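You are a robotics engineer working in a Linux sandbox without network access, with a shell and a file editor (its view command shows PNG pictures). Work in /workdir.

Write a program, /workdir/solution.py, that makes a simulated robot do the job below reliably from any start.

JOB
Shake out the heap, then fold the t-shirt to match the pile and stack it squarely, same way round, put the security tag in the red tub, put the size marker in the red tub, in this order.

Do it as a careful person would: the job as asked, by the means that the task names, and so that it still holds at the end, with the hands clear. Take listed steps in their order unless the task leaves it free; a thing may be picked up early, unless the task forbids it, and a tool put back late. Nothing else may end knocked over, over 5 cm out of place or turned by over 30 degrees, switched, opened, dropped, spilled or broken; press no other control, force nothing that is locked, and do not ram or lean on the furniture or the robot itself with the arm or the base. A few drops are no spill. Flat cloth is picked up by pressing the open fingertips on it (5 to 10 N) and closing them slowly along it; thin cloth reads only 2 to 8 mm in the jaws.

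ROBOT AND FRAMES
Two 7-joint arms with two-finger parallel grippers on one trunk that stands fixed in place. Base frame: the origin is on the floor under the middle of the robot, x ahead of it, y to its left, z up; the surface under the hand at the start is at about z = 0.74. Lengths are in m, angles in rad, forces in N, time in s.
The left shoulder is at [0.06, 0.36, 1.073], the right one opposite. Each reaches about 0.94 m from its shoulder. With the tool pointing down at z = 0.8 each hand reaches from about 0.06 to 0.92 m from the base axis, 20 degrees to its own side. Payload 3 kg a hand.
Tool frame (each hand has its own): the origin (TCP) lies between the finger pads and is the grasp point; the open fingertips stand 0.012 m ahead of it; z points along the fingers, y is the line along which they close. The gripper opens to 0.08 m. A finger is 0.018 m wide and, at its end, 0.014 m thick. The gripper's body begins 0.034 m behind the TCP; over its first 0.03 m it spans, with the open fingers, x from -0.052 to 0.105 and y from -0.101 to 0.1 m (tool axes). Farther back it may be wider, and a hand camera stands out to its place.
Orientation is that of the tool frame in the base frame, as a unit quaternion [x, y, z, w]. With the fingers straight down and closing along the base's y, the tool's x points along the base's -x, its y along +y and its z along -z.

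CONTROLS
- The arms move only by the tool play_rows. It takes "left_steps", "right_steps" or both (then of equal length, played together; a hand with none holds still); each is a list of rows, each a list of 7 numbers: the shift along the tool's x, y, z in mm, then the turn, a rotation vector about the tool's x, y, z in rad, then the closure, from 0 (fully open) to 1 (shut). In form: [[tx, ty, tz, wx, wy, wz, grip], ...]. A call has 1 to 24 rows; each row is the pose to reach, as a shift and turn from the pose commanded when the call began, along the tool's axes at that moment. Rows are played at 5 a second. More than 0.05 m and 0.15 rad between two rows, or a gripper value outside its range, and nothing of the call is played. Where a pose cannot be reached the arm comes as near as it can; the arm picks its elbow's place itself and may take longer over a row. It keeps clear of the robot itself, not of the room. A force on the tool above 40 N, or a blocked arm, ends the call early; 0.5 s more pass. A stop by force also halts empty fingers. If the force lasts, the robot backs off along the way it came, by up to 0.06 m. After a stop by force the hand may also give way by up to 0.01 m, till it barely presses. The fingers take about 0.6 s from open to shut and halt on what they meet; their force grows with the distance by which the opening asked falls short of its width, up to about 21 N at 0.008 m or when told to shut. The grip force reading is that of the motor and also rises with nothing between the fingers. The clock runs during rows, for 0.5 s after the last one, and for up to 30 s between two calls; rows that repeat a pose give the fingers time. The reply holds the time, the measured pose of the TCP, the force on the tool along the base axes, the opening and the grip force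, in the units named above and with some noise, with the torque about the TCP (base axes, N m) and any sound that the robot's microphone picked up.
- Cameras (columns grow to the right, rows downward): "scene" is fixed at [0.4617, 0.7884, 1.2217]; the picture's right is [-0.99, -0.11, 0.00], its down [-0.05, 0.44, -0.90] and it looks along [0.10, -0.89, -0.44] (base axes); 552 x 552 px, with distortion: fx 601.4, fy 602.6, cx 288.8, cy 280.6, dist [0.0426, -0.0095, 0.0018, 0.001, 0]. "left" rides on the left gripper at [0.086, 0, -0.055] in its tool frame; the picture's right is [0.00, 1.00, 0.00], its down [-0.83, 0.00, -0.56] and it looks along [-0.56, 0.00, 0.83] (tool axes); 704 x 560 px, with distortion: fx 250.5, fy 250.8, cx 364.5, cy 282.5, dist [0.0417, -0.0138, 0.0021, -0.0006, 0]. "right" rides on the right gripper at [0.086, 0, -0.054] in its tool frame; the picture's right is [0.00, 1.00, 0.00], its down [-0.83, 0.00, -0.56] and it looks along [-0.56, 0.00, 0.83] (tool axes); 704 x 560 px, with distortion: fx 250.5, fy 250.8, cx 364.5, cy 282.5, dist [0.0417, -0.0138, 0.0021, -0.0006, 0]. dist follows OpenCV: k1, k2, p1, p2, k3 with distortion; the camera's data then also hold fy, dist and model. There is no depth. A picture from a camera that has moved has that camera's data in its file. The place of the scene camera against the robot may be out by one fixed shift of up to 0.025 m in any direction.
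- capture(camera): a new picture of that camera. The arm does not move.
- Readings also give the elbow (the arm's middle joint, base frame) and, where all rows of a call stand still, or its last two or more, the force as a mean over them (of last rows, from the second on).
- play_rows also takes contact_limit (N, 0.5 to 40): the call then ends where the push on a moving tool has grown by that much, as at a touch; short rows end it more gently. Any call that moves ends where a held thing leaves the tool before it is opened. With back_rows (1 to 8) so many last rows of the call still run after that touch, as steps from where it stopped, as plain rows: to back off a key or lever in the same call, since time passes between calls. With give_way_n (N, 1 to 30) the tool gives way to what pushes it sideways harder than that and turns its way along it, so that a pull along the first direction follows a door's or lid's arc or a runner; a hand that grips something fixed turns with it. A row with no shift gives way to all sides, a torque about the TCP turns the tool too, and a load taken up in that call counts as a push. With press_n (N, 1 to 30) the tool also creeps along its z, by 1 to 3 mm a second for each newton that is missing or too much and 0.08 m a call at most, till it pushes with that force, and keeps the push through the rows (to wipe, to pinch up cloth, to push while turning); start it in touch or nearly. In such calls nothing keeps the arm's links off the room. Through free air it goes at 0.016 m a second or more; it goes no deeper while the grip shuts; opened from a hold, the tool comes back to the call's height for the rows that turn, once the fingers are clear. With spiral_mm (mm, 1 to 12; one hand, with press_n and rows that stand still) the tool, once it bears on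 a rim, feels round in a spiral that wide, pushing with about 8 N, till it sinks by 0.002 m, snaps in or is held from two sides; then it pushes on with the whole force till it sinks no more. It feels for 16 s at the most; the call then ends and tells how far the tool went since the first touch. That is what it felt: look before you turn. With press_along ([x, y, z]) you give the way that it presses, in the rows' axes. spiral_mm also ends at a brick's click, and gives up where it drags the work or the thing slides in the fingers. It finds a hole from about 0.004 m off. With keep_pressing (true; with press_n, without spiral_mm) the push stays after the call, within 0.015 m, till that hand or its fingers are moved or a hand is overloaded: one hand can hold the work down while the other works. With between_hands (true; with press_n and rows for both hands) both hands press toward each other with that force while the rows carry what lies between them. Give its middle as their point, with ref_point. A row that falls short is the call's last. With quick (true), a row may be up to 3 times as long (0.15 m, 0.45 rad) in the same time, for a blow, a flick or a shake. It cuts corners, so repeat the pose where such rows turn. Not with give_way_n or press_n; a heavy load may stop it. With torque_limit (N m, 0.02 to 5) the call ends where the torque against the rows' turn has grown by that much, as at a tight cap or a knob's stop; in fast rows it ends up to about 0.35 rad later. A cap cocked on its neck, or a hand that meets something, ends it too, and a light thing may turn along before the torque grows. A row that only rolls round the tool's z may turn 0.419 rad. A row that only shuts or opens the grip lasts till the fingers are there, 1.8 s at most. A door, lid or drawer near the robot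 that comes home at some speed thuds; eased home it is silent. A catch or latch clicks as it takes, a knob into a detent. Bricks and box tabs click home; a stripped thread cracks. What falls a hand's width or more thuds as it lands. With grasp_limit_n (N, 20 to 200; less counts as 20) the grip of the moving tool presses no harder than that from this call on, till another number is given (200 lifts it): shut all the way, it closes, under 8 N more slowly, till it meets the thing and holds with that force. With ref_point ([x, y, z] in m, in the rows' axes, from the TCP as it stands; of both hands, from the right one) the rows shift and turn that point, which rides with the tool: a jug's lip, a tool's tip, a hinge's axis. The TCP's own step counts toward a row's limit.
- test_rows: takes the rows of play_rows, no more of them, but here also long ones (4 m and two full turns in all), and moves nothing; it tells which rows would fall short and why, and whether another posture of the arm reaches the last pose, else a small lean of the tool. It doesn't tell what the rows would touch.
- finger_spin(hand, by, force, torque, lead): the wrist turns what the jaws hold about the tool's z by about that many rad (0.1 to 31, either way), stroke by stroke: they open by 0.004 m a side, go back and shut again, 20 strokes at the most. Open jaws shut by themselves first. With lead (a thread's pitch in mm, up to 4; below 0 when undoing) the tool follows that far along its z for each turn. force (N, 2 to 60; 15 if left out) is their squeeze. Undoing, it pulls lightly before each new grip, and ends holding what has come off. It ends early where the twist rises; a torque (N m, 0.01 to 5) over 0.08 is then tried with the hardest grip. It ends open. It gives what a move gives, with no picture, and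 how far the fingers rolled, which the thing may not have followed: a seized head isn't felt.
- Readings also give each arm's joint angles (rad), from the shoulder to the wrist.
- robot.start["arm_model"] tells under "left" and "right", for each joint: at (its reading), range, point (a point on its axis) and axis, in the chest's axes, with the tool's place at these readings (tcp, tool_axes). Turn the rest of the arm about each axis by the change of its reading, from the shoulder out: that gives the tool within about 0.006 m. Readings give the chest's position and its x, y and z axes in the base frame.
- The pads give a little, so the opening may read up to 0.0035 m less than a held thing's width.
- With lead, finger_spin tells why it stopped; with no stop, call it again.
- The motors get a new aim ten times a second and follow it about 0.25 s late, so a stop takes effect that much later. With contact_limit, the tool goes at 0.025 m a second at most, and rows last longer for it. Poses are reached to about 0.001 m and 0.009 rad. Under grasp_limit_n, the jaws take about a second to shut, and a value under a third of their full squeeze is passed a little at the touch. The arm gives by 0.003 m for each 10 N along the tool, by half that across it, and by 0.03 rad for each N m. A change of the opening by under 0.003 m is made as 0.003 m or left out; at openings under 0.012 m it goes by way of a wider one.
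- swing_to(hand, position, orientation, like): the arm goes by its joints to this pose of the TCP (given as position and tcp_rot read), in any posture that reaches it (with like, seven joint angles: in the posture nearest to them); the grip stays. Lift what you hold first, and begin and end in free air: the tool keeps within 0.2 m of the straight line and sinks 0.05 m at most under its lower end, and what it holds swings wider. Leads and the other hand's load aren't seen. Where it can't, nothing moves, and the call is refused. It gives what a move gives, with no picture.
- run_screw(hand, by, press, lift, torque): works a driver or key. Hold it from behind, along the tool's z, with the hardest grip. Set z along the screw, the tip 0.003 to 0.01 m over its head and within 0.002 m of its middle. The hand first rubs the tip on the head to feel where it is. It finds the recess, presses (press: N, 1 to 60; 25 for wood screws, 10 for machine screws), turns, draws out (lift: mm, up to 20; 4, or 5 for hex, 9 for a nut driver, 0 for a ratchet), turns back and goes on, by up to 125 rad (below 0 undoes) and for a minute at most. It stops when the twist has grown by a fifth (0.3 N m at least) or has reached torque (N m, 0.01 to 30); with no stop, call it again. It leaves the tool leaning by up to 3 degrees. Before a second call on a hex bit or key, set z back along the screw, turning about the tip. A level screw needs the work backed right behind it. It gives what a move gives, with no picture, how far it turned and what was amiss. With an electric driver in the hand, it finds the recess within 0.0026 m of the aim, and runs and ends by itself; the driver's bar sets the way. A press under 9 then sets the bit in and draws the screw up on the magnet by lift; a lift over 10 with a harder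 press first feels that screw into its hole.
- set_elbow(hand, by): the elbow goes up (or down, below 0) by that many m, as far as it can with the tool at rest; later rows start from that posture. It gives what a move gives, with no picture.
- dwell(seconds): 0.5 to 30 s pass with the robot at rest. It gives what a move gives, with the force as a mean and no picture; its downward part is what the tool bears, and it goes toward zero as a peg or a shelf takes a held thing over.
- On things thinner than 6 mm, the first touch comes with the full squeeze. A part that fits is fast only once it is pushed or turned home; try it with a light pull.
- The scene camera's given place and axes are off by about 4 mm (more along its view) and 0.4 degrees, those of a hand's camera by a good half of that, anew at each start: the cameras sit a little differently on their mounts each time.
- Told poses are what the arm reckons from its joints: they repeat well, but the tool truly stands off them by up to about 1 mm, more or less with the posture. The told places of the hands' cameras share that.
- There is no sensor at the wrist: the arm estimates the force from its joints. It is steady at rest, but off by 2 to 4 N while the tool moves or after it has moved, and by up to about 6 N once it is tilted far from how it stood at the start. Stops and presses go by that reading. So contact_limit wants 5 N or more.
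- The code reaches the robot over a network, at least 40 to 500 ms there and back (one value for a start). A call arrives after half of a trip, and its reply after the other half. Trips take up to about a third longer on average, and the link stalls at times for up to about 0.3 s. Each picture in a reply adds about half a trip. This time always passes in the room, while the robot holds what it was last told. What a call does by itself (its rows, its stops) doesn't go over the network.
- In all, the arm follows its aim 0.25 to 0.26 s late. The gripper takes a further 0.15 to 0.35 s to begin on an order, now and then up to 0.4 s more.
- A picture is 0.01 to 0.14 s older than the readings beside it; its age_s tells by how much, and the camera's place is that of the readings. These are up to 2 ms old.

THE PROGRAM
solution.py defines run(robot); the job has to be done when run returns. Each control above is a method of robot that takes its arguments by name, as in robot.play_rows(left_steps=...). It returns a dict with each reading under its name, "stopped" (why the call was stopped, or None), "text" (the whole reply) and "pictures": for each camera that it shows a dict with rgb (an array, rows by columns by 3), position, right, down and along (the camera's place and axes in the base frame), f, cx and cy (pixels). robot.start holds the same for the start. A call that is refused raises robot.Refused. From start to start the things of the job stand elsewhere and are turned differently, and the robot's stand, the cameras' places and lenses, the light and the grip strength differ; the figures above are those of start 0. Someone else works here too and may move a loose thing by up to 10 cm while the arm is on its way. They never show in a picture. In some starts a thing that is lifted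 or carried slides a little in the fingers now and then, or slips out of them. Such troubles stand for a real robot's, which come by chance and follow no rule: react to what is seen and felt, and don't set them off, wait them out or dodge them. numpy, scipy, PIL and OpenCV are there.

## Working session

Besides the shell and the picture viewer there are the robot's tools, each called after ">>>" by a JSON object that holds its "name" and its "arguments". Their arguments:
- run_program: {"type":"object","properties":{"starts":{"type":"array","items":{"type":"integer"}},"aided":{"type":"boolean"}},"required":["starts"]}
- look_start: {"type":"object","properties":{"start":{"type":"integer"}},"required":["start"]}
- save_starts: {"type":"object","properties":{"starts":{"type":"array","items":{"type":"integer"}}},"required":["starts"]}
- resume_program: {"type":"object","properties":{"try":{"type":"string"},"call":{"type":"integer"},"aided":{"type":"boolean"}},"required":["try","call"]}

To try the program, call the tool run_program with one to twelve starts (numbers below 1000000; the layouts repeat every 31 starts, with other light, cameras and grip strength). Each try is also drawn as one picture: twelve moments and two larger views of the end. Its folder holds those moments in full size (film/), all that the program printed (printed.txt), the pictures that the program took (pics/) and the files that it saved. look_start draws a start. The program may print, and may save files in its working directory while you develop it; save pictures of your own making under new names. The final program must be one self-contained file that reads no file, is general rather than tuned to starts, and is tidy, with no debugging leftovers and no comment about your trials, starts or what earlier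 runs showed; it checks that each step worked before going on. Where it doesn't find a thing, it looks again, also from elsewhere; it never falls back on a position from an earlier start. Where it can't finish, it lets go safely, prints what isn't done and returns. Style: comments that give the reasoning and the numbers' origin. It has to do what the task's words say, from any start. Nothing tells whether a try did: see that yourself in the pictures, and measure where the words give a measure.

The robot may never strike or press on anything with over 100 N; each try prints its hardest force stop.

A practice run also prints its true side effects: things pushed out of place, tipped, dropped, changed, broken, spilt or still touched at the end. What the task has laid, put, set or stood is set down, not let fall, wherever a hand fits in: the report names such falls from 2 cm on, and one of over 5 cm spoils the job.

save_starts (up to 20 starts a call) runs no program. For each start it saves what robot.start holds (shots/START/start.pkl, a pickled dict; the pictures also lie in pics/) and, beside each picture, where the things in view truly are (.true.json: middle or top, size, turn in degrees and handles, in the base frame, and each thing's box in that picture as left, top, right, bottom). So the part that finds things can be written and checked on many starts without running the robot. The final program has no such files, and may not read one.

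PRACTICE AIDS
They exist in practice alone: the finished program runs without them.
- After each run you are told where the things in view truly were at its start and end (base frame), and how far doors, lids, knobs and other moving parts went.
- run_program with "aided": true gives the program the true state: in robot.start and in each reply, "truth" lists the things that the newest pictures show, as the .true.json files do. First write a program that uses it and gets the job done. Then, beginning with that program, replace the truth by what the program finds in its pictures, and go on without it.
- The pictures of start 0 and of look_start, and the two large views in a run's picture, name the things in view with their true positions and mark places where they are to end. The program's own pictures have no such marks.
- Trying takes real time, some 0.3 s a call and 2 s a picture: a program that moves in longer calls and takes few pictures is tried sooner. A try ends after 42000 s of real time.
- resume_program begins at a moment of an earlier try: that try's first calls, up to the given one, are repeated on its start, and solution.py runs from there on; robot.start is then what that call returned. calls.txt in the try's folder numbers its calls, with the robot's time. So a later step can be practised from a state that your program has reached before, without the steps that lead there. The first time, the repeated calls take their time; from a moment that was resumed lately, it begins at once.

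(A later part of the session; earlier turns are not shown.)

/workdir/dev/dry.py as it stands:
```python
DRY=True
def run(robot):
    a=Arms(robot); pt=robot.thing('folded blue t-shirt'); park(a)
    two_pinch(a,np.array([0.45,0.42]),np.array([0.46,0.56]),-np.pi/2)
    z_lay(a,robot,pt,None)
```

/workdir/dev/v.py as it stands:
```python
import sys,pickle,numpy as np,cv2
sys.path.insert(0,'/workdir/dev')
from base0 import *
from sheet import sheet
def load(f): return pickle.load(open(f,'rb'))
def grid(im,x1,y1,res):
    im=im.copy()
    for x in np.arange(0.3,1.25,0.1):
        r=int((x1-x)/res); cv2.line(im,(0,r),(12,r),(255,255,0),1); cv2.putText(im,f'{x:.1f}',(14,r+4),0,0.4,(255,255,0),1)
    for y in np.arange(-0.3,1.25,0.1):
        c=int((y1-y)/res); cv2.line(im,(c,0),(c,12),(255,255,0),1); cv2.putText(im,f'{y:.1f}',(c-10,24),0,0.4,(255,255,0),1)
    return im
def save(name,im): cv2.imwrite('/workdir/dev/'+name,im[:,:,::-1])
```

```bash
cd /workdir && cat src/c_job.py
```

```text
STATION = np.array([0.445, 0.40])
HEM_HOLD = 0.296


class Line:
    def __init__(self, far, inward, drift=0.0, skew=0.0):
        self.far = np.array(far)
        self.inward = unit(np.array(inward))
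        self.across = left_of(-self.inward)
        self.drift, self.skew = drift, skew

    def point(self, run, width=0.0):
        between = heading(bearing(self.across) + np.interp(run, (0.22, 0.43), (0, self.skew)))
        return self.far + run * (self.inward + self.drift * self.across) + width * between


HEM_LINE = Line([0.70, 0.25], [-0.894, 0.447], skew=0.3)
WIDE_LINE = Line([0.665, 0.24], [-0.92, 0.39], drift=0.08)


def fit_hem(cloth):
    return Fit(cloth, hem_template, np.arange(-1.0, 0.25, 0.04), 0.03)


class Job:
    def __init__(self, robot):
        self.arms = Arms(robot)
        self.pile = None
        self.left_turn = 0.0

    # ---- looking ----

    def picture_from(self, position, lean=-0.25):
        here = self.arms.position("left")
        rise = [(at(here, max(here[2], 0.85)),)] * int(here[2] < 0.85)
        self.arms.move(left=rise + [(position, reaching("left", position, tool(0, lean)), OPEN, 0.1)])
        return self.arms.look("left")

    def survey(self, y=0.55):
        return Cloth(self.picture_from(np.array([0.66, y, 1.12])), self.pile)

    def locate_pile(self):
        guesses = [self.pile.centre] if self.pile else []
        for guess in guesses + [np.array([0.58, y]) for y in (0.1, 0.25, -0.05)]:
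            for _ in range(2):
                picture = self.picture_from(at(guess + [0.07, 0], 1.07))
                pile = find_pile(picture)
                if pile is None:
                    break
                if length(pile.centre - guess) < 0.04:
                    self.pile = pile
                    log("pile", pile.centre.round(3), round(bearing(pile.along), 3), round(pile.long, 3), round(pile.wide, 3), T_pile())  #dev
                    return picture
                guess = pile.centre
        raise Mishap("the pile was not found")

    def pile_left(self):
        return self.pile.corners()[:, 1].max()

    # ---- single moves ----

    def park_right(self):
        self.arms.swing("right", [0.45, -0.28, 1.05], FINGERS_DOWN, [0, 0, 0, 2.2, 0, 0.95, 0])

    def ready_right(self, angle=0.65):
        position = at(SHOULDER["right"][:2] + 0.66 * heading(angle), 0.99)
        self.arms.swing("right", position, stretched_right(position, 0.6), [angle - 0.1, 0.6, 0, 1.8, -0.3, 0.3, -2.7])

    def pinch(self, hand, xy, rot, gap, floor=TABLE_Z):
        arms, grip, back = self.arms, opening(gap), -rot[:, 2]
        edge = 0.009 * np.sign(np.round(rot[2, 0], 2)) * rot[:, 0]
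        touch = at(xy, floor + 0.004) + 0.012 * back + edge
        arms.move(**{hand: [(touch + 0.1 * back, rot, grip, 0.1), (touch + 0.025 * back,),
                            (touch + 0.007 * back, None, None, 0.012)]})
        here = arms.position(hand)
        arms.play({hand: [(here, rot, grip)] * 3 + [(here, rot, SHUT)]}, press_n=7,
                  press_along=list(map(float, rot.T @ -UP)))
        log("pinch", hand[0], T_what(xy), f"g{arms.gap(hand) * 1000:.1f}")  #dev
        if DRY: return True  #dev
        return 0.001 < arms.gap(hand) < 0.02

    def pinch_left(self, xy, closing, gap=0.04, later=0.0, floor=TABLE_Z):
        yaw = left_yaw(xy, closing, later)
        self.left_turn = yaw + later
        rot = tool(yaw)
        if wrist_span("left", at(xy, floor + 0.015), rot) > 0.708:
            rot = tool(yaw, 0.3 * np.sign(heading(yaw) @ (xy - SHOULDER["left"][:2])))
        return self.pinch("left", xy, rot, gap, floor)

    def right_can_pinch(self, xy):
        body = xy + np.array([[0.072, -0.08], [0.0, -0.045]])
        return (0.79 < length(xy - SHOULDER["right"][:2]) < 0.866 and length(xy - STATION) < 0.12
                and xy[0] > TABLE_EDGE + 0.008 and self.pile.outside(body).min() > 0.012)

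    def pinch_right(self, xy, gap=0.04, floor=TABLE_Z):
        lean = np.interp(length(xy - SHOULDER["right"][:2]), (0.8, 0.86), (0.3, 0.6))
        return self.pinch("right", xy, stretched_right(at(xy, 0), lean), gap, floor)

    def stroke(self, xy, shift, spin=0.0, gap=0.03, closing=None, floor=TABLE_Z):
        arms, grip = self.arms, opening(gap)
        yaw = left_yaw(xy, left_of(shift) if closing is None else closing, spin)
        arms.move(left=[(at(xy, 0.85), tool(yaw), grip, 0.1), (at(xy, floor + 0.035),),
                        (at(xy, floor + 0.019), None, None, 0.012)])
        z = arms.position("left")[2]
        shares = np.linspace(0, 1, int(length(shift) / 0.015) + 2)
        arms.play({"left": [(at(xy + k * shift, z), tool(yaw + k * spin), grip) for k in [0, *shares]]}, press_n=4)
        log("stroke", xy.round(2), shift.round(2), round(spin, 2))  #dev

    def pinch_outline(self, choose, cloth=None, hold=None):
        """Pinch, with the left hand, the point of the outline that `choose` picks."""
        for attempt in range(4):
            cloth = cloth or self.survey()
            point = choose(cloth)
            inward = cloth.inward(point)
            if point[0] < TABLE_EDGE + 0.004 and attempt < 2:
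                on_table = cloth.points[cloth.points[:, 0] > TABLE_EDGE + 0.03]
                if len(on_table):
                    self.stroke(on_table[length(on_table - point).argmin()], np.array([0.08, 0.0]))
                    cloth = None
                    continue
            if length(point - self.arms.position("right")[:2]) < 0.2:
                raise Mishap("the place to pinch is too near the other hand")
            later = 0.0
            if hold is not None:
                later = wrap(bearing(hold) - bearing(point - self.arms.position("right")[:2]))
            if self.pinch_left(point + (0.014 + 0.004 * attempt) * inward, inward, later=later):
                return point
            self.arms.move(left=[(None, None, 0.4)])
            cloth = None
        raise Mishap("the cloth could not be pinched")

    def shake(self, xy, drop):
        top = at(xy, TABLE_Z + drop + 0.04)
        rot = reaching("left", top + 0.02 * UP, tool(-0.6))
        here = self.arms.position("left")
        self.arms.move(left=[(at(here, max(here[2], 0.9)), None, None, 0.05), (top, rot, None, 0.08)])
        self.arms.play({"left": [(top + dz * UP, rot, SHUT) for dz in (-0.1, -0.1, 0.02, 0.02, -0.1, -0.1, 0, 0, 0, 0)]},
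                       quick=True)
        self.check_hold("left")

    def check_hold(self, *hands):
        if DRY: return  #dev
        for hand in hands:
            if self.arms.gap(hand) < 0.0008:
                raise Mishap(f"the shirt slipped from the {hand} hand")

    def shake_and_trail(self, drop):
        start = np.array([0.56, min(self.pile_left() + 0.06, 0.3)])
        way = unit(np.array([0.1, 1.0]))
        self.shake(start, drop)
        end = at(start + (drop + 0.07) * way, 0.77)
        self.arms.move(left=[(at(start + 0.11 * way, TABLE_Z + drop - 0.02),),
                             (end - at(0.03 * way, 0), reaching("left", end, tool(-0.6)), None, 0.06), (end,),
                             (None, None, 0.35)])
        return end[:2]

    def hand_over(self):
        arms = self.arms
        meet = np.array([0.55, 0.36, 0.975])
        out = unit(meet[:2] - SHOULDER["right"][:2])
        giving, taking = tool(bearing(out) - np.pi, 0.9), stretched_right(meet, 1.1)
        grasp = meet + 0.018 * giving[:, 2] - 0.016 * UP + 0.004 * taking[:, 2]
        back = -at(out, 0)
        arms.move(left=[(meet, giving, None, 0.05), (None,)],
                  right=[(grasp + 0.2 * back + 0.03 * UP, taking, 0.2, 0.05), (grasp + 0.1 * back, None, None, 0.1)])
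        arms.move(right=[(grasp + 0.04 * back,), (grasp, None, None, 0.02), (None, None, SHUT)])
        log("handover", f"g{arms.gap('right') * 1000:.1f}")  #dev
        self.check_hold("right")
        arms.move(left=[(None, None, 0.4)])
        arms.move(left=[(meet - 0.07 * giving[:, 2],), ([0.63, 0.56, 1.1], tool(-1.0), OPEN, 0.1)])

    def move_right(self, position, pace=0.03):
        position = np.array(position)
        self.arms.move(right=[(position, stretched_right(position), None, pace)])

    # ---- the shirt between both hands ----

    def pair_pose(self, line, run, z, width):
        right, left = at(line.point(run), z), at(line.point(run, width), z)
        return (right, stretched_right(right), SHUT), (left, reaching("left", left, tool(self.left_turn)), SHUT)

    def pair_to(self, line, width, *stops, pace=0.045):
        poses = [self.pair_pose(line, run, z, width) for run, z in stops]
        self.arms.move(right=[(*right, pace) for right, _ in poses], left=[(*left, pace) for _, left in poses])

    def lift_pair(self, width):
        arms = self.arms
        right, left = self.pair_pose(HEM_LINE, 0.22, 1.19, width)
        lifted = {hand: at(arms.position(hand), max(arms.position(hand)[2], 0.88)) for hand in SHOULDER}
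        arms.move(right=[(lifted["right"], None, None, 0.06), (*right, 0.06)],
                  left=[(lifted["left"], None, None, 0.06), (*left, 0.06)])
        self.check_hold("left", "right")

    def pull_taut(self):
        """Lift the shirt by both hands and part them till it is taut. Returns the width to hold it at."""
        arms = self.arms
        apart = lambda: length(arms.position("left") - arms.position("right"))
        start = np.clip(apart() - 0.04, 0.22, 0.35)
        self.lift_pair(start)
        if DRY: return 0.41  #dev
        widths = np.arange(start + 0.006, 0.42, 0.006)
        arms.play({"left": [self.pair_pose(HEM_LINE, 0.22, 1.19, w)[1] for w in widths]}, contact_limit=5)
        log("taut", round(start, 2), round(apart(), 3), "stop" * bool(arms.state["stopped"]))  #dev
        self.check_hold("left", "right")
        return max(0.22, apart() - (0.03 if arms.state["stopped"] else 0.005))

    def lay(self, line, width, runs, heights):
        shares = np.linspace(0, 1, 14)[1:]
        self.pair_to(line, width, *[(np.interp(k, (0, 1), runs), np.interp(k ** 1.25, (0, 1), heights)) for k in shares],
                     pace=0.048)

    def release(self, **wipes):
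        arms = self.arms
        arms.move(**{hand: [(None, None, 0.72)] for hand in wipes})
        ends = {hand: arms.position(hand) + at(wipe, 0) for hand, wipe in wipes.items()}
        arms.move(**{hand: [(end, None, None, 0.012), (end - 0.09 * arms.rotation(hand)[:, 2],)]
                     for hand, end in ends.items()})

    def put_down_left(self, wipe):
        here = self.arms.position("left")
        rot = reaching("left", at(here, 0.77), tool(self.left_turn))
        self.arms.move(left=[(at(here, 0.768 + 0.1 * np.hypot(*rot[:2, 2])), rot, None, 0.03)])
        self.release(left=wipe)

    def drop_right(self):
        arms = self.arms
        arms.move(right=[(None, None, 0.4)])
        here = arms.position("right")
        back = here - 0.05 * arms.rotation("right")[:, 2]
        clear = at(here[:2] - 0.13 * unit((here - SHOULDER["right"])[:2]), 0.95)
        arms.move(right=[(back, None, None, 0.03), (clear, stretched_right(clear, 0.25), None, 0.07)])
        self.ready_right()

    def lay_by_hem(self):
        line, width = HEM_LINE, HEM_HOLD
        self.lift_pair(width)
        self.pair_to(line, width, *[(0.44, 1.19)] * 4, (0.43, 1.05))
        self.lay(line, width, (0.43, 0.012), (1.05, 0.802))
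        self.check_hold("left", "right")
        lowest = 0.78 if self.pile_left() < 0.22 else 0.802
        right, _ = self.pair_pose(line, 0.012, lowest, width)
        _, left = self.pair_pose(line, 0.0, 0.768, width)
        self.arms.move(right=[(*right, 0.02)], left=[(*left, 0.02)])
        self.release(left=-0.025 * line.inward, right=0.025 * heading(-0.9))
        self.move_right([0.55, 0.05, 0.98], 0.07)
        self.park_right()

    def lay_wide(self):
        line, width = WIDE_LINE, self.pull_taut()
        self.pair_to(line, width, (0.34, 1.19), (0.34, 1.19), (0.34, 1.19), (0.33, 1.10))
        self.lay(line, width, (0.33, 0.0), (1.10, 0.83))
        self.put_down_left(0.02 * line.across)
        return width

    # ---- step 1: shake out and open out ----

    def lift_heap(self):
        for z in (0.812, 0.79, 0.77):
            picture = self.picture_from(np.array([0.72, self.pile.centre[1] + 0.3, 1.1]))
            centre = Cloth(picture, self.pile, 0.785).points.mean(0)
            log("heap", centre.round(3), T_shirt())  #dev
            self.arms.move(left=[(at(centre, 0.9), reaching("left", at(centre, 0.9), tool()), 0.3, 0.1),
                                 (at(centre, z), None, None, 0.03), (None, None, SHUT)])
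            if self.arms.gap("left") > 0.001:
                return
            self.arms.move(left=[(None, None, 0.3)])
        raise Mishap("the heap could not be gripped")

    def pinch_diagonal(self):
        self.shake(np.array([0.62, 0.7]), 0.5)
        self.ready_right(1.0)
        self.hand_over()
        self.move_right([0.54, 0.28, 0.93])
        held = self.arms.position("right")[:2]
        self.pinch_outline(lambda cloth: cloth.best(length(cloth.outline - held) - 0.1 * cloth.cover
                                                    - (cloth.outline[:, 1] < 0.45)), None, HEM_LINE.across)

    def open_out(self):
        line = WIDE_LINE
        for _ in range(4):
            T_cap()  #dev
            self.pinch_diagonal()
            for second_lay in (False, True):
                width = self.lay_wide()
                cloth = self.survey()
                across, depth = (cloth.points - line.far) @ line.across, (cloth.points - line.far) @ line.inward
                right, left = (depth[abs(across - a) < 0.03].max(initial=0) for a in (0.08, width - 0.08))
                misfit = fit_hem(cloth).misfit
                log("wide area", round(cloth.area, 3), "depths", round(right, 2), round(left, 2), "hem", round(misfit, 3))  #dev
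                if misfit < 0.023 and min(right, left) > 0.15:
                    return self.drop_right()
                if second_lay or right > left + 0.025:
                    break
                self.pinch_outline(lambda cloth: cloth.corner(line.inward + 0.9 * line.across), cloth, HEM_LINE.across)
            self.drop_right()
            self.park_right()
            self.pinch_outline(lambda cloth: cloth.corner(line.inward - 0.5 * line.across))
        raise Mishap("the shirt did not open out")

    def take_hem(self):
        for _ in range(6):
            cloth = self.survey()
            fit = fit_hem(cloth)
            right, left = (cloth.corner(side * fit.side - fit.up, fit.point(0, 0.15 * side)) for side in (-1, 1))
            log("hem", round(fit.misfit, 3), right.round(3), left.round(3))  #dev
            if fit.misfit > 0.06:
                raise Mishap("the hem does not lie free")
            across = unit(left - right)
            up = -left_of(across)
            spot = right + 0.013 * up + 0.012 * across
            shift = STATION - spot
            if self.right_can_pinch(spot):
                if self.pinch_right(spot, 0.036):
                    break
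                self.release(right=np.zeros(2))
                self.ready_right()
            elif shift @ across > 0.015 and spot[0] > TABLE_EDGE + 0.008:
                self.stroke(left + 0.025 * (up - across), (shift @ across + 0.005) * across)
            elif shift @ up > 0:
                self.stroke(right + 0.07 * up + 0.03 * across, shift + 0.01 * up)
            else:
                self.stroke(right + 0.025 * (up + across), shift)
        else:
            raise Mishap("the right hem corner could not be pinched")
        later = wrap(bearing(HEM_LINE.across) - bearing(across))
        for inset in (0.013, 0.02):
            if self.pinch_left(left + inset * up - 0.012 * across, up, 0.036, later):
                return
            self.release(left=np.zeros(2))
        raise Mishap("the left hem corner could not be pinched")

    def front_is_up(self, fit):
        neck = fit.point(0.395)
        front, back = neck_seams(self.picture_from(at(neck + [0.04, 0], 0.92)), neck, fit.up)
        log("seams", round(front, 3), round(back, 3), T_face())  #dev
        return front > 0.04

    # ---- step 2: fold ----

    def fitted(self):
        cloth = self.survey(0.5)
        fit = Fit(cloth, shirt_template, np.pi + np.arange(-0.7, 0.4, 0.025), 0.22)
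        log("fit", round(fit.misfit, 3), fit.point(0.415).round(3), round(wrap(bearing(fit.up) - np.pi), 2), "area", round(cloth.area, 3))  #dev
        if fit.misfit > 0.27:
            raise Mishap("the shirt does not lie flat")
        return cloth, fit

    def draw_onto_table(self):
        turned = 0
        for _ in range(4):
            cloth, fit = self.fitted()
            overhang = TABLE_EDGE - min(fit.point(0.393, 0.133)[0], fit.point(0.415)[0])
            crowding = 0.03 - min(self.pile.outside(fit.point(*corner)) for corner in ((0.24, 0.193), (0.333, 0.24)))
            if overhang > 0.005 + 0.01 * turned:
                spin = min((overhang + 0.008) / 0.28, 0.22)
                self.stroke(fit.point(0.04, -0.03), -spin * (0.33 * fit.side + 0.15 * fit.up), spin, FULL_GAP, fit.side)
                turned += 1
            elif crowding > 0.008:
                self.stroke(fit.point(0.29, -0.13), np.array([0.01, crowding + 0.005]), 0, FULL_GAP, fit.up)
            else:
                break
        else:
            cloth, fit = self.fitted()
        if fit.misfit > 0.16:
            raise Mishap("the shirt does not lie flat")
        return cloth, fit

    def carry_over(self, travel, height, low):
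        start = self.arms.position("left")
        angles = np.linspace(0, np.pi, max(7, int(length(travel) / 0.018)))[1:]
        self.arms.move(left=[(at(start[:2] + travel * (1 - np.cos(a)) / 2,
                                 np.interp(a, (0, np.pi), (start[2], low)) + height * np.sin(a)),) for a in angles])
        self.check_hold("left")

    def carry_edge(self, edge, out, travel, height, low=0.768):
        for inset in (0.01, 0.016, 0.022):
            if self.pinch_left(edge - inset * out, out, 0.03):
                break
            self.release(left=np.zeros(2))
        else:
            raise Mishap("an edge could not be pinched")
        self.carry_over(travel, height, low)
        self.release(left=min(0.045, 0.4 * length(travel) + 0.01) * unit(travel))

    def pull_sleeves_out(self, cloth, fit):
        for sign in (1, -1):
            up, side = fit.local(cloth.outline)
            shoulder = (sign * side)[abs(up - 0.36) < 0.005].max(initial=0)
            tip = cloth.best(np.where(up > 0.15, sign * side, 0))
            log("shoulder", sign, round(shoulder, 3), np.round(fit.local(tip), 2))  #dev
            if 0.1 < shoulder < 0.16 and sign * fit.local(tip)[1] > 0.18:
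                self.carry_edge(tip, -cloth.inward(tip), fit.point(0.335, sign * 0.235) - tip, 0.015)
                cloth, fit = self.fitted()
        return cloth, fit

    def fold_sides(self, cloth, fit):
        half, hem_middle = STRIP_HALF, 0.0
        for sign, low in ((1, 0.768), (-1, 0.779)):
            out = sign * fit.side
            up, side = fit.local(cloth.points)
            cuff = cloth.points[np.argmax(np.where((up > 0.275) & (up < 0.32), sign * side, 0))]
            depth = sign * fit.local(cuff)[1] - half
            if depth < 0.045:
                raise Mishap("a sleeve is not where it should be")
            self.carry_edge(cuff, out, 0.1 * depth * fit.up - (2 * depth - 0.055) * out, 0.55 * depth - 0.006, low)
            cloth = self.survey(0.5)
            up, side = fit.local(cloth.outline)
            corner = cloth.best(np.where(up < 0.12, sign * side - 0.3 * up, -1))
            if sign * (fit.local(corner)[1] - hem_middle) > STRIP_HALF + 0.028:
                log("corner", np.round(fit.local(corner), 3))  #dev
                self.carry_edge(corner, unit(out - 0.4 * fit.up), fit.point(0.005, hem_middle + sign * 0.045) - corner, 0.04)
                cloth = self.survey(0.5)
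                up, side = fit.local(cloth.outline)
            log("profile", sign, round(depth, 3), [int(1000 * (sign * side)[abs(up - h) < 0.015].max(initial=-0.1)) for h in (0.03, 0.1, 0.2, 0.28, 0.33, 0.38)])  #dev
            edge = (sign * side)[(up > 0.25) & (up < 0.38)].max(initial=0)
            if edge > 0.14:
                raise Mishap("a sleeve did not fold in")
            half = np.clip(2 * STRIP_HALF + 0.002 - edge, 0.06, 0.1)
            hem_middle = side[up < 0.08].max(initial=0) - STRIP_HALF
        return cloth

    def fold_hem_up(self, cloth):
        arms = self.arms
        fit = Fit(cloth, strip_template, np.pi + np.arange(-0.7, 0.5, 0.03), 0.35)
        up, side = fit.local(cloth.points)
        end = up < up.min() + 0.05
        middle = (side[end].min() + side[end].max()) / 2
        hem = up[abs(side - middle) < 0.05].min()
        spot, goal = fit.point(hem + 0.016, middle), fit.point(0.395)
        log("strip", round(fit.misfit, 3), "w", [int(1000 * np.ptp(side[abs(up - h) < 0.01])) for h in (hem + 0.03, 0.2, 0.3, 0.36)], "hem", round(hem, 3), round(middle, 3), "V", VARIANT(self))  #dev
        way = unit(goal - spot)
        variant = VARIANT(self)
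        for deeper in (0, 0.01):
            if self.pinch_left(spot + deeper * way, *((way, 0.04) if variant == 2 else (left_of(way), FULL_GAP))):
                break
            self.release(left=np.zeros(2))
        else:
            raise Mishap("the hem could not be pinched")
        self.carry_over(goal - spot, 0.13, 0.78)
        if variant == 2:
            self.release(left=0.04 * way)
        elif variant == 1:
            here, rot = arms.position("left"), arms.rotation("left")
            arms.move(left=[(at(here, 0.765), None, None, 0.01)])
            here = arms.position("left")
            arms.play({"left": [(here, rot, grip) for grip in (1, 1, 0.8, 0.6, 0.4, 0.2, 0, 0, 0, 0)]}, press_n=3)
        else:
            arms.move(left=[(None, None, OPEN)])
        return self.survey(0.5)

    def shoulders(self, cloth):
        fit = Fit(cloth, packet_template, np.pi + np.arange(-0.7, 0.5, 0.03), PACKET_LENGTH / 2)
        up, side = fit.local(cloth.points)
        if fit.misfit > 0.3:
            raise Mishap("the folds have come undone")
        spots = [fit.point(up[abs(side - a) < 0.005].max(initial=0) - 0.021, a) for a in (0.07, -0.07)]
        log("packet", round(fit.misfit, 3), round(wrap(bearing(fit.up) - np.pi), 2), round(np.ptp(up), 3), round(np.ptp(side), 3), spots[0].round(3), spots[1].round(3))  #dev
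        return fit, *spots

    def take_shoulders(self, cloth):
        for attempt in range(5):
            fit, right, left = self.shoulders(cloth)
            if not self.right_can_pinch(right) or left[0] < TABLE_EDGE + 0.008:
                goal = np.array([STATION[0] + 0.005, max(STATION[1] - 0.005, self.pile_left() + 0.095)])
                spin = wrap(np.pi - 0.1 - bearing(fit.up))
                contact = fit.point(PACKET_LENGTH / 2)
                end = goal + turn(spin * UP)[:2, :2] @ (contact - right)
                self.stroke(contact, end - contact, spin, FULL_GAP, fit.side, TABLE_Z + 0.012)
            else:
                self.ready_right()
                if self.pinch_right(right, 0.046, TABLE_Z + 0.005):
                    break
                self.release(right=np.zeros(2))
                self.ready_right()
            cloth = self.survey(0.5)
        else:
            raise Mishap("the right shoulder could not be pinched")
        later = wrap(bearing(self.pile.along) - bearing(-fit.up))
        for deeper in (0, 0.008):
            if self.pinch_left(left - deeper * fit.up, fit.up, 0.046, later, TABLE_Z + 0.005):
                return
            self.release(left=np.zeros(2))
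        raise Mishap("the left shoulder could not be pinched")

    def lay_on_pile(self):
        arms, pile = self.arms, self.pile
        right, left = arms.position("right")[:2], arms.position("left")[:2]
        width, middle, facing = length(left - right), (left + right) / 2, bearing(left - right) - np.pi / 2
        rots = {hand: arms.rotation(hand) for hand in SHOULDER}

        def carry(*stops):
            routes = {"left": [], "right": []}
            for xy, z, angle, pace in stops:
                for hand, side in (("left", 1), ("right", -1)):
                    position = at(xy + side * width / 2 * left_of(heading(angle)), z)
                    spin = angle - facing
                    if hand == "right":
                        spin = min(spin, 0.5 + bearing(position - SHOULDER[hand]) - bearing(right - SHOULDER[hand][:2]))
                    routes[hand].append((position, reaching(hand, position, turn(spin * UP) @ rots[hand]), None, pace))
            arms.move(**routes)

        def over_pile(along, above, pace=0.025):
            return pile.centre + along * pile.along, PILE_TOP + above, bearing(pile.along), pace

        carry((middle, 0.79, facing, 0.02), (middle + [0.03, -0.015], 0.9, facing, 0.03),
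              (middle + [0.04, -0.05], 1.02, facing, 0.03), *[over_pile(-0.12, 0.24, 0.035)] * 5)
        self.check_hold("left", "right")
        T_snap(arms, "hang")  #dev
        carry(over_pile(-0.115, 0.19, 0.02), over_pile(-0.04, 0.16), over_pile(0.025, 0.11), over_pile(0.064, 0.042, 0.02),
              over_pile(0.064, 0.042))
        self.release(left=0.05 * pile.along, right=0.05 * pile.along)
        arms.move(right=[(arms.position("right") + [-0.05, -0.12, 0.05],)])
        self.park_right()

    def let_go(self):
        arms = self.arms
        holding = [hand for hand in SHOULDER if arms.grip[hand] > 0.9 and arms.gap(hand) > 0.0008]
        if len(holding) == 2:
            arms.move(right=[(None, None, 0.3)])
        for hand in SHOULDER:
            if hand not in holding[:1]:
                arms.move(**{hand: [(None, None, 0.3), (at(arms.position(hand), max(arms.position(hand)[2], 0.93)),)]})
        if holding == ["right"]:
            arms.move(left=[([0.6, 0.75, 1.1], tool(-0.6), None, 0.08)])
            for position in (at(arms.position("right"), 1.2), [0.5, 0.43, 1.2], [0.5, 0.43, 1.0], [0.55, 0.36, 0.83]):
                self.move_right(position, 0.045)
            self.release(right=np.zeros(2))
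        self.park_right()
        if "left" in holding:
            self.shake_and_trail(0.5)
        arms.swing("left", [0.66, 0.55, 1.12], tool(0, -0.25), [-0.2, 0.5, -0.2, 1.2, 0, 1.7, -0.4])

    def lay_face_down(self, released):
        self.pinch_outline(lambda cloth: cloth.best(-cloth.cover - (length(cloth.outline - released) < 0.1)))
        for _ in range(3):
            self.open_out()
            self.take_hem()
            self.lay_by_hem()
            cloth, fit = self.draw_onto_table()
            if not self.front_is_up(fit) or ANYFACE:
                return self.pull_sleeves_out(cloth, fit)
            self.pinch_outline(lambda cloth: cloth.corner(0.3 * fit.up - fit.side), cloth)
        raise Mishap("the shirt does not come to lie on its front")

    def fold_and_stack(self):
        for attempt in range(ATTEMPTS):
            try:
                released = np.zeros(2)
                if attempt == 0:
                    self.lift_heap()
                    released = self.shake_and_trail(0.36)
                cloth = self.fold_sides(*self.lay_face_down(released))
                self.fold_hem_up(cloth)
                self.locate_pile()
                self.take_shoulders(self.survey(0.5))
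                self.lay_on_pile()
                self.picture_from(at(self.pile.centre + [0.07, 0], 1.07))
                self.arms.move(left=[([0.6, 0.6, 1.15],)])  #dev
                T_snap(self.arms, "end")  #dev
                return True
            except Mishap as mishap:
                log("MISHAP", mishap)  #dev
                if attempt + 1 == ATTEMPTS: return False  #dev
                self.let_go()
        return False


def run(robot):
    job = Job(robot)
    job.park_right()
    job.locate_pile()
    job.fold_and_stack()
```

```bash
cd /workdir && cat src/z_dev.py src/dry.py; cat dev/seq.py; cat dev/brief.py; ls; ls runs* 2>/dev/null | tail -30
```

```text
# ---- development hooks (not part of the final program) ----
import pickle as _pk, time as _tm, builtins as _bi
PILES={0: [0.577, 0.088], 1: [0.571, 0.076], 2: [0.576, 0.022], 3: [0.576, 0.174], 4: [0.567, 0.143], 5: [0.583, 0.071], 6: [0.582, 0.057], 7: [0.571, 0.037], 8: [0.588, 0.135], 9: [0.578, 0.186], 10: [0.557, 0.06], 11: [0.579, 0.122], 12: [0.569, 0.121], 13: [0.583, -0.065], 14: [0.582, -0.05], 15: [0.57, 0.149], 16: [0.571, 0.157], 17: [0.594, 0.162], 18: [0.586, 0.181], 19: [0.582, 0.079], 20: [0.587, 0.129], 21: [0.571, 0.152], 22: [0.58, 0.161], 23: [0.617, 0.004], 24: [0.562, 0.152], 25: [0.578, 0.12], 26: [0.58, 0.041], 27: [0.575, 0.213], 28: [0.577, 0.066], 29: [0.577, 0.168], 30: [0.563, 0.09]}
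_T0=_tm.time(); _NOW={'t':0.0,'n':0,'truth':None,'shirt':None,'pile':None}
def log(*a):
    with open('log.txt','a') as f: _bi.print(f"[{_NOW['t']:6.1f}s c{_NOW['n']} r{_tm.time()-_T0:.0f}]",*a,file=f)
def _thing(name):
    t=[t for t in (_NOW['truth'] or []) if t['name']==name and 'centre' in t]
    return max(t,key=lambda t:t['centre'][2]) if t else None
def T_pile():
    t=_thing('folded blue t-shirt'); return t and (t['centre'][:2],round(np.radians(t['yaw']+90),3))
def T_shirt(): return _NOW['shirt'] and _NOW['shirt']['centre']
def _C(): t=_NOW['shirt']; return np.array(t['own_corners']+[t['neck']])[:,:2]
def T_what(p):
    if not _NOW['shirt']: return '?'
    D=length(_C()-p); o=np.argsort(D)
    return '/'.join(f"{['h0','h1','s2','s3','n'][k]}:{int(D[k]*100)}" for k in o[:3] if k==o[0] or D[k]<0.08)
def T_face():
    if not _NOW['shirt']: return '?'
    C=_C(); v=C[4]-C[:2].mean(0); return ('h0-left' if left_of(v)@(C[0]-C[1])>0 else 'h0-right')+f" neck {C[4]}"
def VARIANT(job): return VARS.get(_NOW.get('start'),0)
def T_cap():
    if _NOW['t']>CAP: raise RuntimeError('cap')
def T_snap(arms,txt):
    arms.look('scene'); t=_thing('blue t-shirt'); log(txt,t and {k:t[k] for k in (('own_corners','neck','corners','top_z') if txt=='end' else ('own_corners',))})
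def _which(start):
    t=[t for t in start.get('truth') or [] if t['name']=='folded blue t-shirt']
    if not t: return None
    c=max(t,key=lambda t:t['centre'][2])['centre'][:2]
    return min(PILES,key=lambda k:length(np.array(PILES[k])-c))
class _Spy:
    def __init__(s,robot): s._r=robot; s.start=robot.start; s.Refused=robot.Refused; s._k=0; _NOW['start']=_which(robot.start); _NOW['truth']=robot.start.get('truth'); _NOW['shirt']=_thing('blue t-shirt')
    def __getattr__(s,name):
        fn=getattr(s._r,name)
        def call(**kw):
            r=fn(**kw); _NOW['t']=r.get('time',_NOW['t']); _NOW['n']+=1
            if name=='capture':
                s._k+=1; cam=kw['camera']; _NOW['truth']=r.get('truth'); t=_thing('blue t-shirt'); _NOW['shirt']=t or _NOW['shirt']
                _pk.dump(dict(r['pictures'][cam],truth=r.get('truth'),state={k:v for k,v in r.items() if k not in('pictures','truth','text')}),open(f'p{s._k:02d}_{cam}.pkl','wb'))
                log('picture',s._k,cam,*([f"open {t['lies_open']} top {t['top_z']}"] if t else []))
            elif name in('play_rows','swing_to'):
                o={k:v for k,v in kw.items() if not k.endswith('_steps') and k not in('press_along','orientation','like','position')}
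                with open('moves.txt','a') as f:
                    _bi.print(_NOW['n'],r['time'],o,*[f"| {h[0]} n{len(kw.get(h+'_steps',''))} {r[h+'_position']} gap {r[h+'_finger_gap']} F {r[h+'_contact_force']} q {r[h+'_joint angles']}" for h in('left','right') if h+'_steps' in kw or kw.get('hand')==h],file=f)
                    extra=[l for l in r['text'].split('\n') if not l.startswith(('left_','right_','time','chest')) and 'allow a turn' not in l]
                    if extra: _bi.print('     ',extra,file=f)
                if r['stopped']: log('STOP',r['stopped'][:110])
            return r
        return call
_run=run
def run(robot):
    import traceback
    open('t0.txt','w').write(_tm.ctime())
    try: _run(_Spy(robot))
    except Exception: log(traceback.format_exc()); _bi.print('EXC',traceback.format_exc()[-250:])

DRY=True; ATTEMPTS=1
def run(robot):
    job=Job(robot); a=job.arms
    def step(name,f,*x):
        try: f(*x); log('ok',name)
        except Mishap as m: log('FAIL',name,m)
    job.park_right(); job.locate_pile()
    job.lift_heap(); job.shake(np.array([0.6,0.5]),0.3); a.move(left=[([0.72,0.72,0.95],tool(-0.6)),([0.80,0.74,0.8],tool(-0.3,0.6)),(None,None,0.2),([0.66,0.55,0.95],tool(0))])
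    step('hem',job.pinch_left,np.array([0.83,0.45]),np.array([0.2,1]),0.08); step('carry',job.carry_over,np.array([-0.38,0.05]),0.13,0.78)
    a.move(left=[(None,None,OPEN)]); job.picture_from(np.array([0.66,0.5,1.12]))
    job.ready_right()
    step('pr',job.pinch_right,np.array([0.45,0.40]),0.046); step('pl',job.pinch_left,np.array([0.464,0.539]),np.array([-1,0.1]),0.046,0.1); step('lay',job.lay_on_pile)
import sys,glob,re; sys.path.insert(0,'/workdir/dev'); sys.path.insert(0,'/workdir')
from v import load,save
import numpy as np,cv2,solution as S
# seq.py run:start[:first] ... : every picture as a 330 px tile (top views for the left camera, shirt-centred crops for the scene)
COL=[(255,0,0),(255,128,0),(0,255,0),(0,255,255),(255,255,0)]
def tile(f,pile):
    p=load(f); t=[t for t in (p.get('truth') or []) if t['name']=='blue t-shirt']; N=330
    if 'scene' in f or 'right' in f:
        c=np.array([*pile[:2],0.88 if t and t[0]['top_z']>0.9 else 0.78]); uv=S.project(p,c); h=int(p['f']*(0.21 if c[2]>0.8 else 0.17)/np.linalg.norm(c-p['position']))
        im=cv2.resize(cv2.getRectSubPix(p['rgb'],(2*h,2*h),tuple(map(float,uv))),(N,N),interpolation=cv2.INTER_CUBIC)
    else:
        onpile=abs(p['position'][1]-pile[1])<0.1
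        c,half,z=(pile[:2],0.165,0.797) if onpile else ((0.63,0.5),0.265,0.745)
        v=S.TopView(p,np.array(c),(half,half),z,2*half/N); im=v.rgb.astype(np.uint8).copy()[:N,:N].copy()
        px=lambda q:tuple(int(k) for k in ((np.array(q[:2])-v.xy[0,0])/v.cell)[::-1])
        if onpile:
            a=S.heading(pile[2]); b=S.left_of(a)
            cv2.polylines(im,[np.array([px(pile[:2]+i*0.1145*a+j*0.0945*b) for i,j in((-1,-1),(-1,1),(1,1),(1,-1))])],True,(255,255,255),1)
            if t: cv2.polylines(im,[np.array([px(q) for q in t[0]['corners']])],True,(255,0,0),1)
        if t:
            for k,q in enumerate(t[0]['own_corners']+[t[0]['neck']]): cv2.circle(im,px(q),3,COL[k],-1)
        im=im[::-1,::-1].copy()
    cv2.putText(im,f.split('/')[-2].replace('_start',':')+' '+f.split('/')[-1][:3],(3,14),0,0.45,(0,0,0),1); return im
def pile_truth(st):
    import json
    T=[t for f in glob.glob(f'/workdir/shots/{int(st)%31}/pics/*.true.json') for t in (lambda j:j if isinstance(j,list) else j.get('things',j))(json.load(open(f))) if t['name']=='folded blue t-shirt']
    t=max(T,key=lambda t:t['centre'][2]); return np.array([*t['centre'][:2],S.wrap(2*np.radians(t['yaw']+90))/2])
if __name__=='__main__':
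    cols=int(sys.argv[1]); ims=[]
    for s in sys.argv[2:]:
        run,sts,*first=s.split(':')
        for st in sts.split(','):
            al=sorted(glob.glob(f'/workdir/runs/{run}_start{st}/p*_*.pkl'))
            if first: al=eval('np.array(al)['+(first[0].replace('~',':') if '~' in first[0] else '['+first[0]+']')+']')
            ims+=[tile(f,pile_truth(st)) for f in al]
            while len(ims)%cols and len(al)>1: ims.append(np.zeros_like(ims[0]))
    while len(ims)%cols: ims.append(np.zeros_like(ims[0]))
    save('o.png',np.vstack([np.hstack(ims[k:k+cols]) for k in range(0,len(ims),cols)]))
import sys,glob,re
only=sys.argv[2].split(',') if len(sys.argv)>2 else None
for d in sorted(glob.glob(f'/workdir/runs/{sys.argv[1]}_start*'),key=lambda d:int(d.split('start')[1])):
    if only and d.split('start')[1] not in only: continue
    out=[]
    for l in open(d+'/log.txt'):
        m=re.match(r'\[\s*([\d.]+)s c(\d+) r\d+\] (.*)',l)
        if not m:
            if 'Error' in l or 'Mishap:' in l: out.append(l.strip()[-70:])
            continue
        t,c,x=m.groups(); w=x.split()
        if w[0]=='picture': out.append(f"[p{w[1]} c{c} {w[4] if len(w)>4 else ''}]")
        elif w[0] in('pile','heap'): out=[] if float(t)<30 else out
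        elif w[0] in('STOP','Traceback'):
            if 'as much as was asked' not in x and w[0]=='STOP': out.append(x[:70])
        else: out.append(x.replace('pinch l ','L:').replace('pinch r ','R:').replace('handover ','HO:'))
    print('#'+d.split('start')[-1],t+'s:',' '.join(out))
dev
mk.sh
pics
runs
shots
solution.py
src
start0
028_start9
029_start9
030_start0
030_start1
030_start11
030_start14
030_start16
030_start20
030_start23
030_start24
030_start26
030_start3
030_start4
030_start9
031_start26
032_start26
033_start13
033_start27
034_start0
034_start1
034_start11
034_start14
034_start23
034_start24
034_start26
034_start3
034_start4
034_start5
034_start7
034_start9
```

```bash
cd /workdir && python3 dev/brief.py 034 3,7,11,14 | cut -c1-2500; grep -h "picture" runs/034_start3/log.txt | tail -12; tail -12 runs/034_start3/moves.txt | cut -c1-420; python3 dev/seq.py 5 034:3:-10~ 034:7:-10~
```

```text
#3 213.5s: [p4 c13 0.32] L:s3:0/h0:6 g4.1 HO:g4.4 [p5 c25 0.3] L:s2:1/h1:7 g2.6 taut 0.31 0.418  [p6 c36 0.67] wide area 0.096 depths 0.27 0.23 hem -0.0 [p7 c41 0.71] hem 0.0 [0.42  0.354] [0.584 0.624] R:h0:2 g3.3 L:h1:1 g3.0 [p8 c55 0.95] fit 0.039 [0.428 0.549] -0.45 area 0.137 stroke [0.78 0.41] [0.04 0.03] 0.13 [p9 c59 0.99] fit 0.03 [0.449 0.539] -0.35 area 0.144 [p10 c61 0.99] seams 0.076 0.054 h0-left neck [0.442 0.534] shoulder 1 0.207 [0.32 0.24] shoulder -1 0.197 [ 0.32 -0.24] L:s3:1 g3.0 [p11 c68 0.76] profile 1 0.153 [87, 91, 95, 96, 101, 102] L:s2:1 g2.2 [p12 c75 0.55] corner [ 0.052 -0.153] L:h1:1 g2.2 [p13 c82 0.54] profile -1 0.16 [81, 86, 91, 94, 97, 98] strip 0.007 w [172, 184, 186, 191] hem -0.004 0.004 V 2 L:h1:2/h0:6 g3.3 [p14 c89 0.27] [p15 c91 0.27] [p16 c93 0.27] packet 0.025 -0.34 0.228 0.193 [0.452 0.465] [0.473 0.606] stroke [0.54 0.51] [-0.02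 -0.05] 0.24 [p17 c97 0.27] packet 0.027 -0.13 0.226 0.194 [0.45  0.411] [0.44  0.554] R:h0:3/n:6/s2:7 g5.2 L:h1:3/n:7 g3.3 STOP stopped in row 7 (right hand): the arm was blocked (hand on somet MISHAP stopped in row 7 (right hand): the arm was blocked (hand on something outside); the commanded pose is now the measured one
#7 295.0s: [p4 c13 0.31] L:s3:0 g2.3 HO:g4.3 [p5 c25 0.37] L:s2:0/h1:5 g2.3 taut 0.34 0.416  [p6 c36 0.68] wide area 0.106 depths 0.26 0.27 hem 0.0 [p7 c41 0.71] hem -0.0 [0.432 0.354] [0.54  0.634] R:h0:1 g2.6 L:h1:2 g2.6 [p8 c55 0.89] fit 0.058 [0.432 0.536] -0.4 area 0.134 stroke [0.79 0.42] [0.03 0.02] 0.1 [p9 c59 0.89] fit 0.05 [0.443 0.526] -0.32 area 0.134 [p10 c61 0.89] seams 0.073 0.055 h0-left neck [0.446 0.542] shoulder 1 0.183 [0.32 0.23] shoulder -1 0.195 [ 0.34 -0.21] L:s3:1 g2.0 [p11 c68 0.73] corner [0.055 0.145] L:h0:4 g1.7 [p12 c75 0.72] profile 1 0.142 [91, 99, 103, 113, 119, 120] L:s2:3 g4.0 [p13 c82 0.5] corner [ 0.098 -0.138] L:h1:2 g2.6 [p14 c89 0.49] profile -1 0.131 [83, 85, 81, 78, 75, 70] strip 0.017 w [171, 187, 187, 188] hem 0.006 0.002 V 2 L:h1:2/h0:3 g0.0 L:h1:1/h0:2 g4.6 [p15 c100 0.27] [p16 c102 0.27] [p17 c104 0.27] packet 0.037 -0.31 0.222 0.207 [0.451 0.424] [0.517 0.55 ] stroke [0.56 0.46] [-0.01 -0.01] 0.21 [p18 c108 0.28] packet 0.037 -0.25 0.224 0.208 [0.448 0.418] [0.501 0.549] stroke [0.55 0.46] [-0.01 -0.01] 0.15 [p19 c112 0.27] packet 0.036 -0.16 0.225 0.207 [0.446 0.402] [0.489 0.536] R:h0:3 g4.0 L:n:4 g3.0 [p20 c120 0.12] hang {'own_corners': [[0.453, -0.026, 1.007], [0.394, 0.093, 0.93], [0.389, 0.019, 0.688], [0.405, 0.021, 0.698]]} [p21 c127 0.37] [p22 c129 0.37] end {'own_corners': [[0.657, 0.014, 0.806], [0.535, 0.14, 0.805], [0.388, 0.017, 0.677], [0.407, 0.007, 0.685]], 'neck': [0.416, 0.047, 0.62],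 'corners': [[0.39, 0.124, 0.64], [0.365, -0.067, 0.689], [0.696, -0.015, 0.805], [0.628, 0.135, 0.792]], 'top_z': 0.815}
#11 267.9s: [p3 c11 0.33] L:s2:1/n:6 g2.1 HO:g4.6 [p4 c23 0.32] L:s3:1/h0:6 g2.1 taut 0.35 0.415  [p5 c34 0.69] wide area 0.102 depths 0.27 0.26 hem -0.0 [p6 c39 0.71] hem 0.001 [0.434 0.376] [0.562 0.658] R:h1:1 g3.2 L:h0:1 g3.2 [p7 c53 0.89] fit 0.054 [0.408 0.536] -0.4 area 0.131 stroke [0.77 0.42] [0.05 0.04] 0.18 [p8 c57 0.93] fit 0.048 [0.408 0.536] -0.4 area 0.135 stroke [0.77 0.42] [0.05 0.04] 0.18 [p9 c61 0.93] fit 0.047 [0.408 0.536] -0.4 area 0.135 stroke [0.77 0.42] [0.05 0.04] 0.18 [p10 c65 0.96] fit 0.044 [0.424 0.521] -0.27 area 0.142 [p11 c67 0.96] seams 0.01 0.061 h0-right neck [0.419 0.534] shoulder 1 0.217 [0.33 0.24] shoulder -1 0.199 [ 0.35 -0.2 ] L:s2:2 g1.8 [p12 c74 0.8] corner [0.037 0.148] L:h1:0 g2.4 [p13 c81 0.77] profile 1 0.142 [83, 93, 97, 106, 111, 112] L:s3:4 g3.2 [p14 c88 0.56] corner [ 0.052 -0.147] L:h0:1 g2.4 [p15 c95 0.52] profile -1 0.123 [80, 80, 78, 79, 80, 79] strip 0.013 w [155, 176, 188, 191] hem -0.002 -0.008 V 0 L:h0:0/h1:1 g6.6 [p16 c101 0.23] [p17 c103 0.23] [p18 c105 0.23] packet 0.071 -0.22 0.191 0.196 [0.416 0.43 ] [0.449 0.566] stroke [0.48 0.49] [ 0.03 -0.03] 0.12 [p19 c109 0.23] packet 0.089 -0.25 0.189 0.196 [0.425 0.421] [0.461 0.556] stroke [0.49 0.48] [ 0.02 -0.02] 0.15 [p20 c113 0.23] packet 0.092 -0.25 0.189 0.196 [0.427 0.42 ] [0.463 0.556] stroke [0.49 0.48] [ 0.01 -0.02] 0.15 [p21 c117 0.23] packet 0.093 -0.25 0.189 0.196 [0.427 0.42 ] [0.463 0.556] stroke [0.49 0.48] [ 0.01 -0.02] 0.15 [p22 c121 0.23] packet 0.092 -0.25 0.189 0.196 [0.427 0.42 ] [0.461 0.556] stroke [0.49 0.48] [ 0.01 -0.02] 0.15 [p23 c125 0.23] MISHAP the right shoulder could not be pinched
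#14 249.8s: [p4 c13 0.32] L:s2:0 g2.1 HO:g5.3 [p5 c25 0.32] L:s3:1/h0:4 g4.2 taut 0.35 0.415  [p6 c36 0.69] wide area 0.108 depths 0.27 0.26 hem 0.0 [p7 c41 0.72] hem 0.0 [0.44  0.378] [0.566 0.656] R:h1:1 g3.2 L:h0:2 g2.4 [p8 c55 0.93] fit 0.053 [0.405 0.519] -0.35 area 0.137 stroke [0.77 0.42] [0.04 0.04] 0.17 [p9 c59 0.96] fit 0.047 [0.425 0.503] -0.2 area 0.144 [p10 c61 0.96] seams 0.018 0.062 h0-right neck [0.422 0.518] shoulder 1 0.209 [0.33 0.24] shoulder -1 0.195 [ 0.34 -0.21] L:s2:1 g1.4 [p11 c68 0.81] corner [0.012 0.152] L:h1:1 g1.8 [p12 c75 0.78] profile 1 0.144 [99, 106, 109, 112, 112, 114] L:s3:3 g4.2 [p13 c82 0.57] corner [ 0.046 -0.148] L:h0:1 g2.4 [p14 c89 0.53] profile -1 0.127 [71, 72, 76, 79, 80, 81] strip 0.022 w [165, 184, 192, 193] hem -0.008 -0.008 V 2 L:h0:0/h1:2 g1.8 [p15 c96 0.35] [p16 c98 0.35] [p17 c100 0.35] packet 0.234 -0.31 0.308 0.221 [0.433 0.42 ] [0.447 0.562] R:s3:5/h0:7 g2.8 L:n:4/h0:6 g0.0 L:n:5/h0:6/s2:7 g0.0 MISHAP the left shoulder could not be pinched
[  74.7s c36 r2303] picture 6 left open 0.67 top 0.864
[  81.7s c41 r2388] picture 7 left open 0.71 top 0.804
[ 116.1s c55 r2894] picture 8 left open 0.95 top 0.771
[ 123.9s c59 r2955] picture 9 left open 0.99 top 0.763
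[ 126.9s c61 r2961] picture 10 left open 0.99 top 0.763
[ 144.7s c68 r3248] picture 11 left open 0.76 top 0.77
[ 157.0s c75 r3404] picture 12 left open 0.55 top 0.776
[ 168.3s c82 r3550] picture 13 left open 0.54 top 0.771
[ 183.4s c89 r3777] picture 14 left open 0.27 top 0.809
[ 185.7s c91 r3781] picture 15 left open 0.27 top 0.809
[ 187.3s c93 r3785] picture 16 left open 0.27 top 0.809
[ 194.9s c97 r3865] picture 17 left open 0.27 top 0.803
90 185.7 {'quick': True} | l n4 [0.6448, 0.1818, 1.0692] gap 0.0799 F [0.2, -1.5, 0.5] q [0.171, 0.353, 0.122, 1.56, 0.028, 1.473, 0.288]
92 187.3 {'quick': True} | l n4 [0.6594, 0.5025, 1.1197] gap 0.0799 F [0.1, -1.2, -0.6] q [-0.154, 0.361, -0.075, 1.417, -0.03, 1.611, -0.222]
94 191.1 {'quick': True} | l n7 [0.5407, 0.5033, 0.7706] gap 0.0799 F [-0.1, -0.5, 1.0] q [-0.253, 0.469, -0.03, 2.36, 0.058, 0.311, -0.677]
95 192.9 {'press_n': 4} | l n6 [0.525, 0.4582, 0.7673] gap 0.0799 F [-0.2, -1.5, 1.9] q [-0.11, 0.44, -0.075, 2.443, 0.119, 0.26, -0.393]
96 194.9 {'quick': True} | l n6 [0.6607, 0.4996, 1.1186] gap 0.0799 F [-1.1, -1.4, -1.3] q [-0.082, 0.368, -0.161, 1.414, -0.003, 1.613, -0.237]
98 200.6 {'hand': 'right'} | r n0 [0.5855, 0.039, 0.9906] gap 0.0222 F [-0.1, -0.8, -1.2] q [0.262, 0.29, 0.346, 2.164, -0.469, 0.117, -2.775]
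99 202.8 {'quick': True} | r n8 [0.4464, 0.409, 0.7716] gap 0.0462 F [0.2, 0.0, -1.2] q [0.915, 1.326, 0.293, 0.96, -0.588, 0.305, -2.834]
100 206.0 {'press_n': 7} | r n4 [0.4485, 0.4098, 0.7629] gap 0.0052 F [0.4, -1.1, 7.3] q [0.922, 1.363, 0.293, 0.913, -0.586, 0.314, -2.841]
101 208.5 {'quick': True} | l n10 [0.4418, 0.553, 0.7672] gap 0.0459 F [-0.3, -1.2, 0.6] q [-0.346, 0.374, -0.086, 2.592, 0.178, 0.182, -2.3]
102 211.5 {'press_n': 7} | l n4 [0.4422, 0.5528, 0.7579] gap 0.0033 F [0.5, -1.2, 6.6] q [-0.379, 0.405, -0.052, 2.583, 0.188, 0.155, -2.321]
103 213.5 {} | l n24 [0.4408, 0.5522, 0.7775] gap 0.0033 F [-1.1, -1.4, 0.6] q [-0.354, 0.337, -0.084, 2.602, 0.164, 0.206, -2.299] | r n24 [0.4484, 0.4171, 0.797] gap 0.0048 F [-1.4, 0.2, -0.8] q [1.3, 1.693, -0.719, 0.723, 0.082, -0.483, -2.457]
      ['right hand out of reach, approached as far as the arm can: row 7 (row 7: joint 2 at its end (1 is at the shoulder); short by 0.004 m and 0.157 rad)', 'the right wrist leant on something, up to 82 N', 'hardest press of base, trunk or arm so far: 40 N', 'stops so far: 1', 'stopped in row 7 (right hand): the arm was blocked (hand on something outside); the commanded pose is now the measured one']
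```

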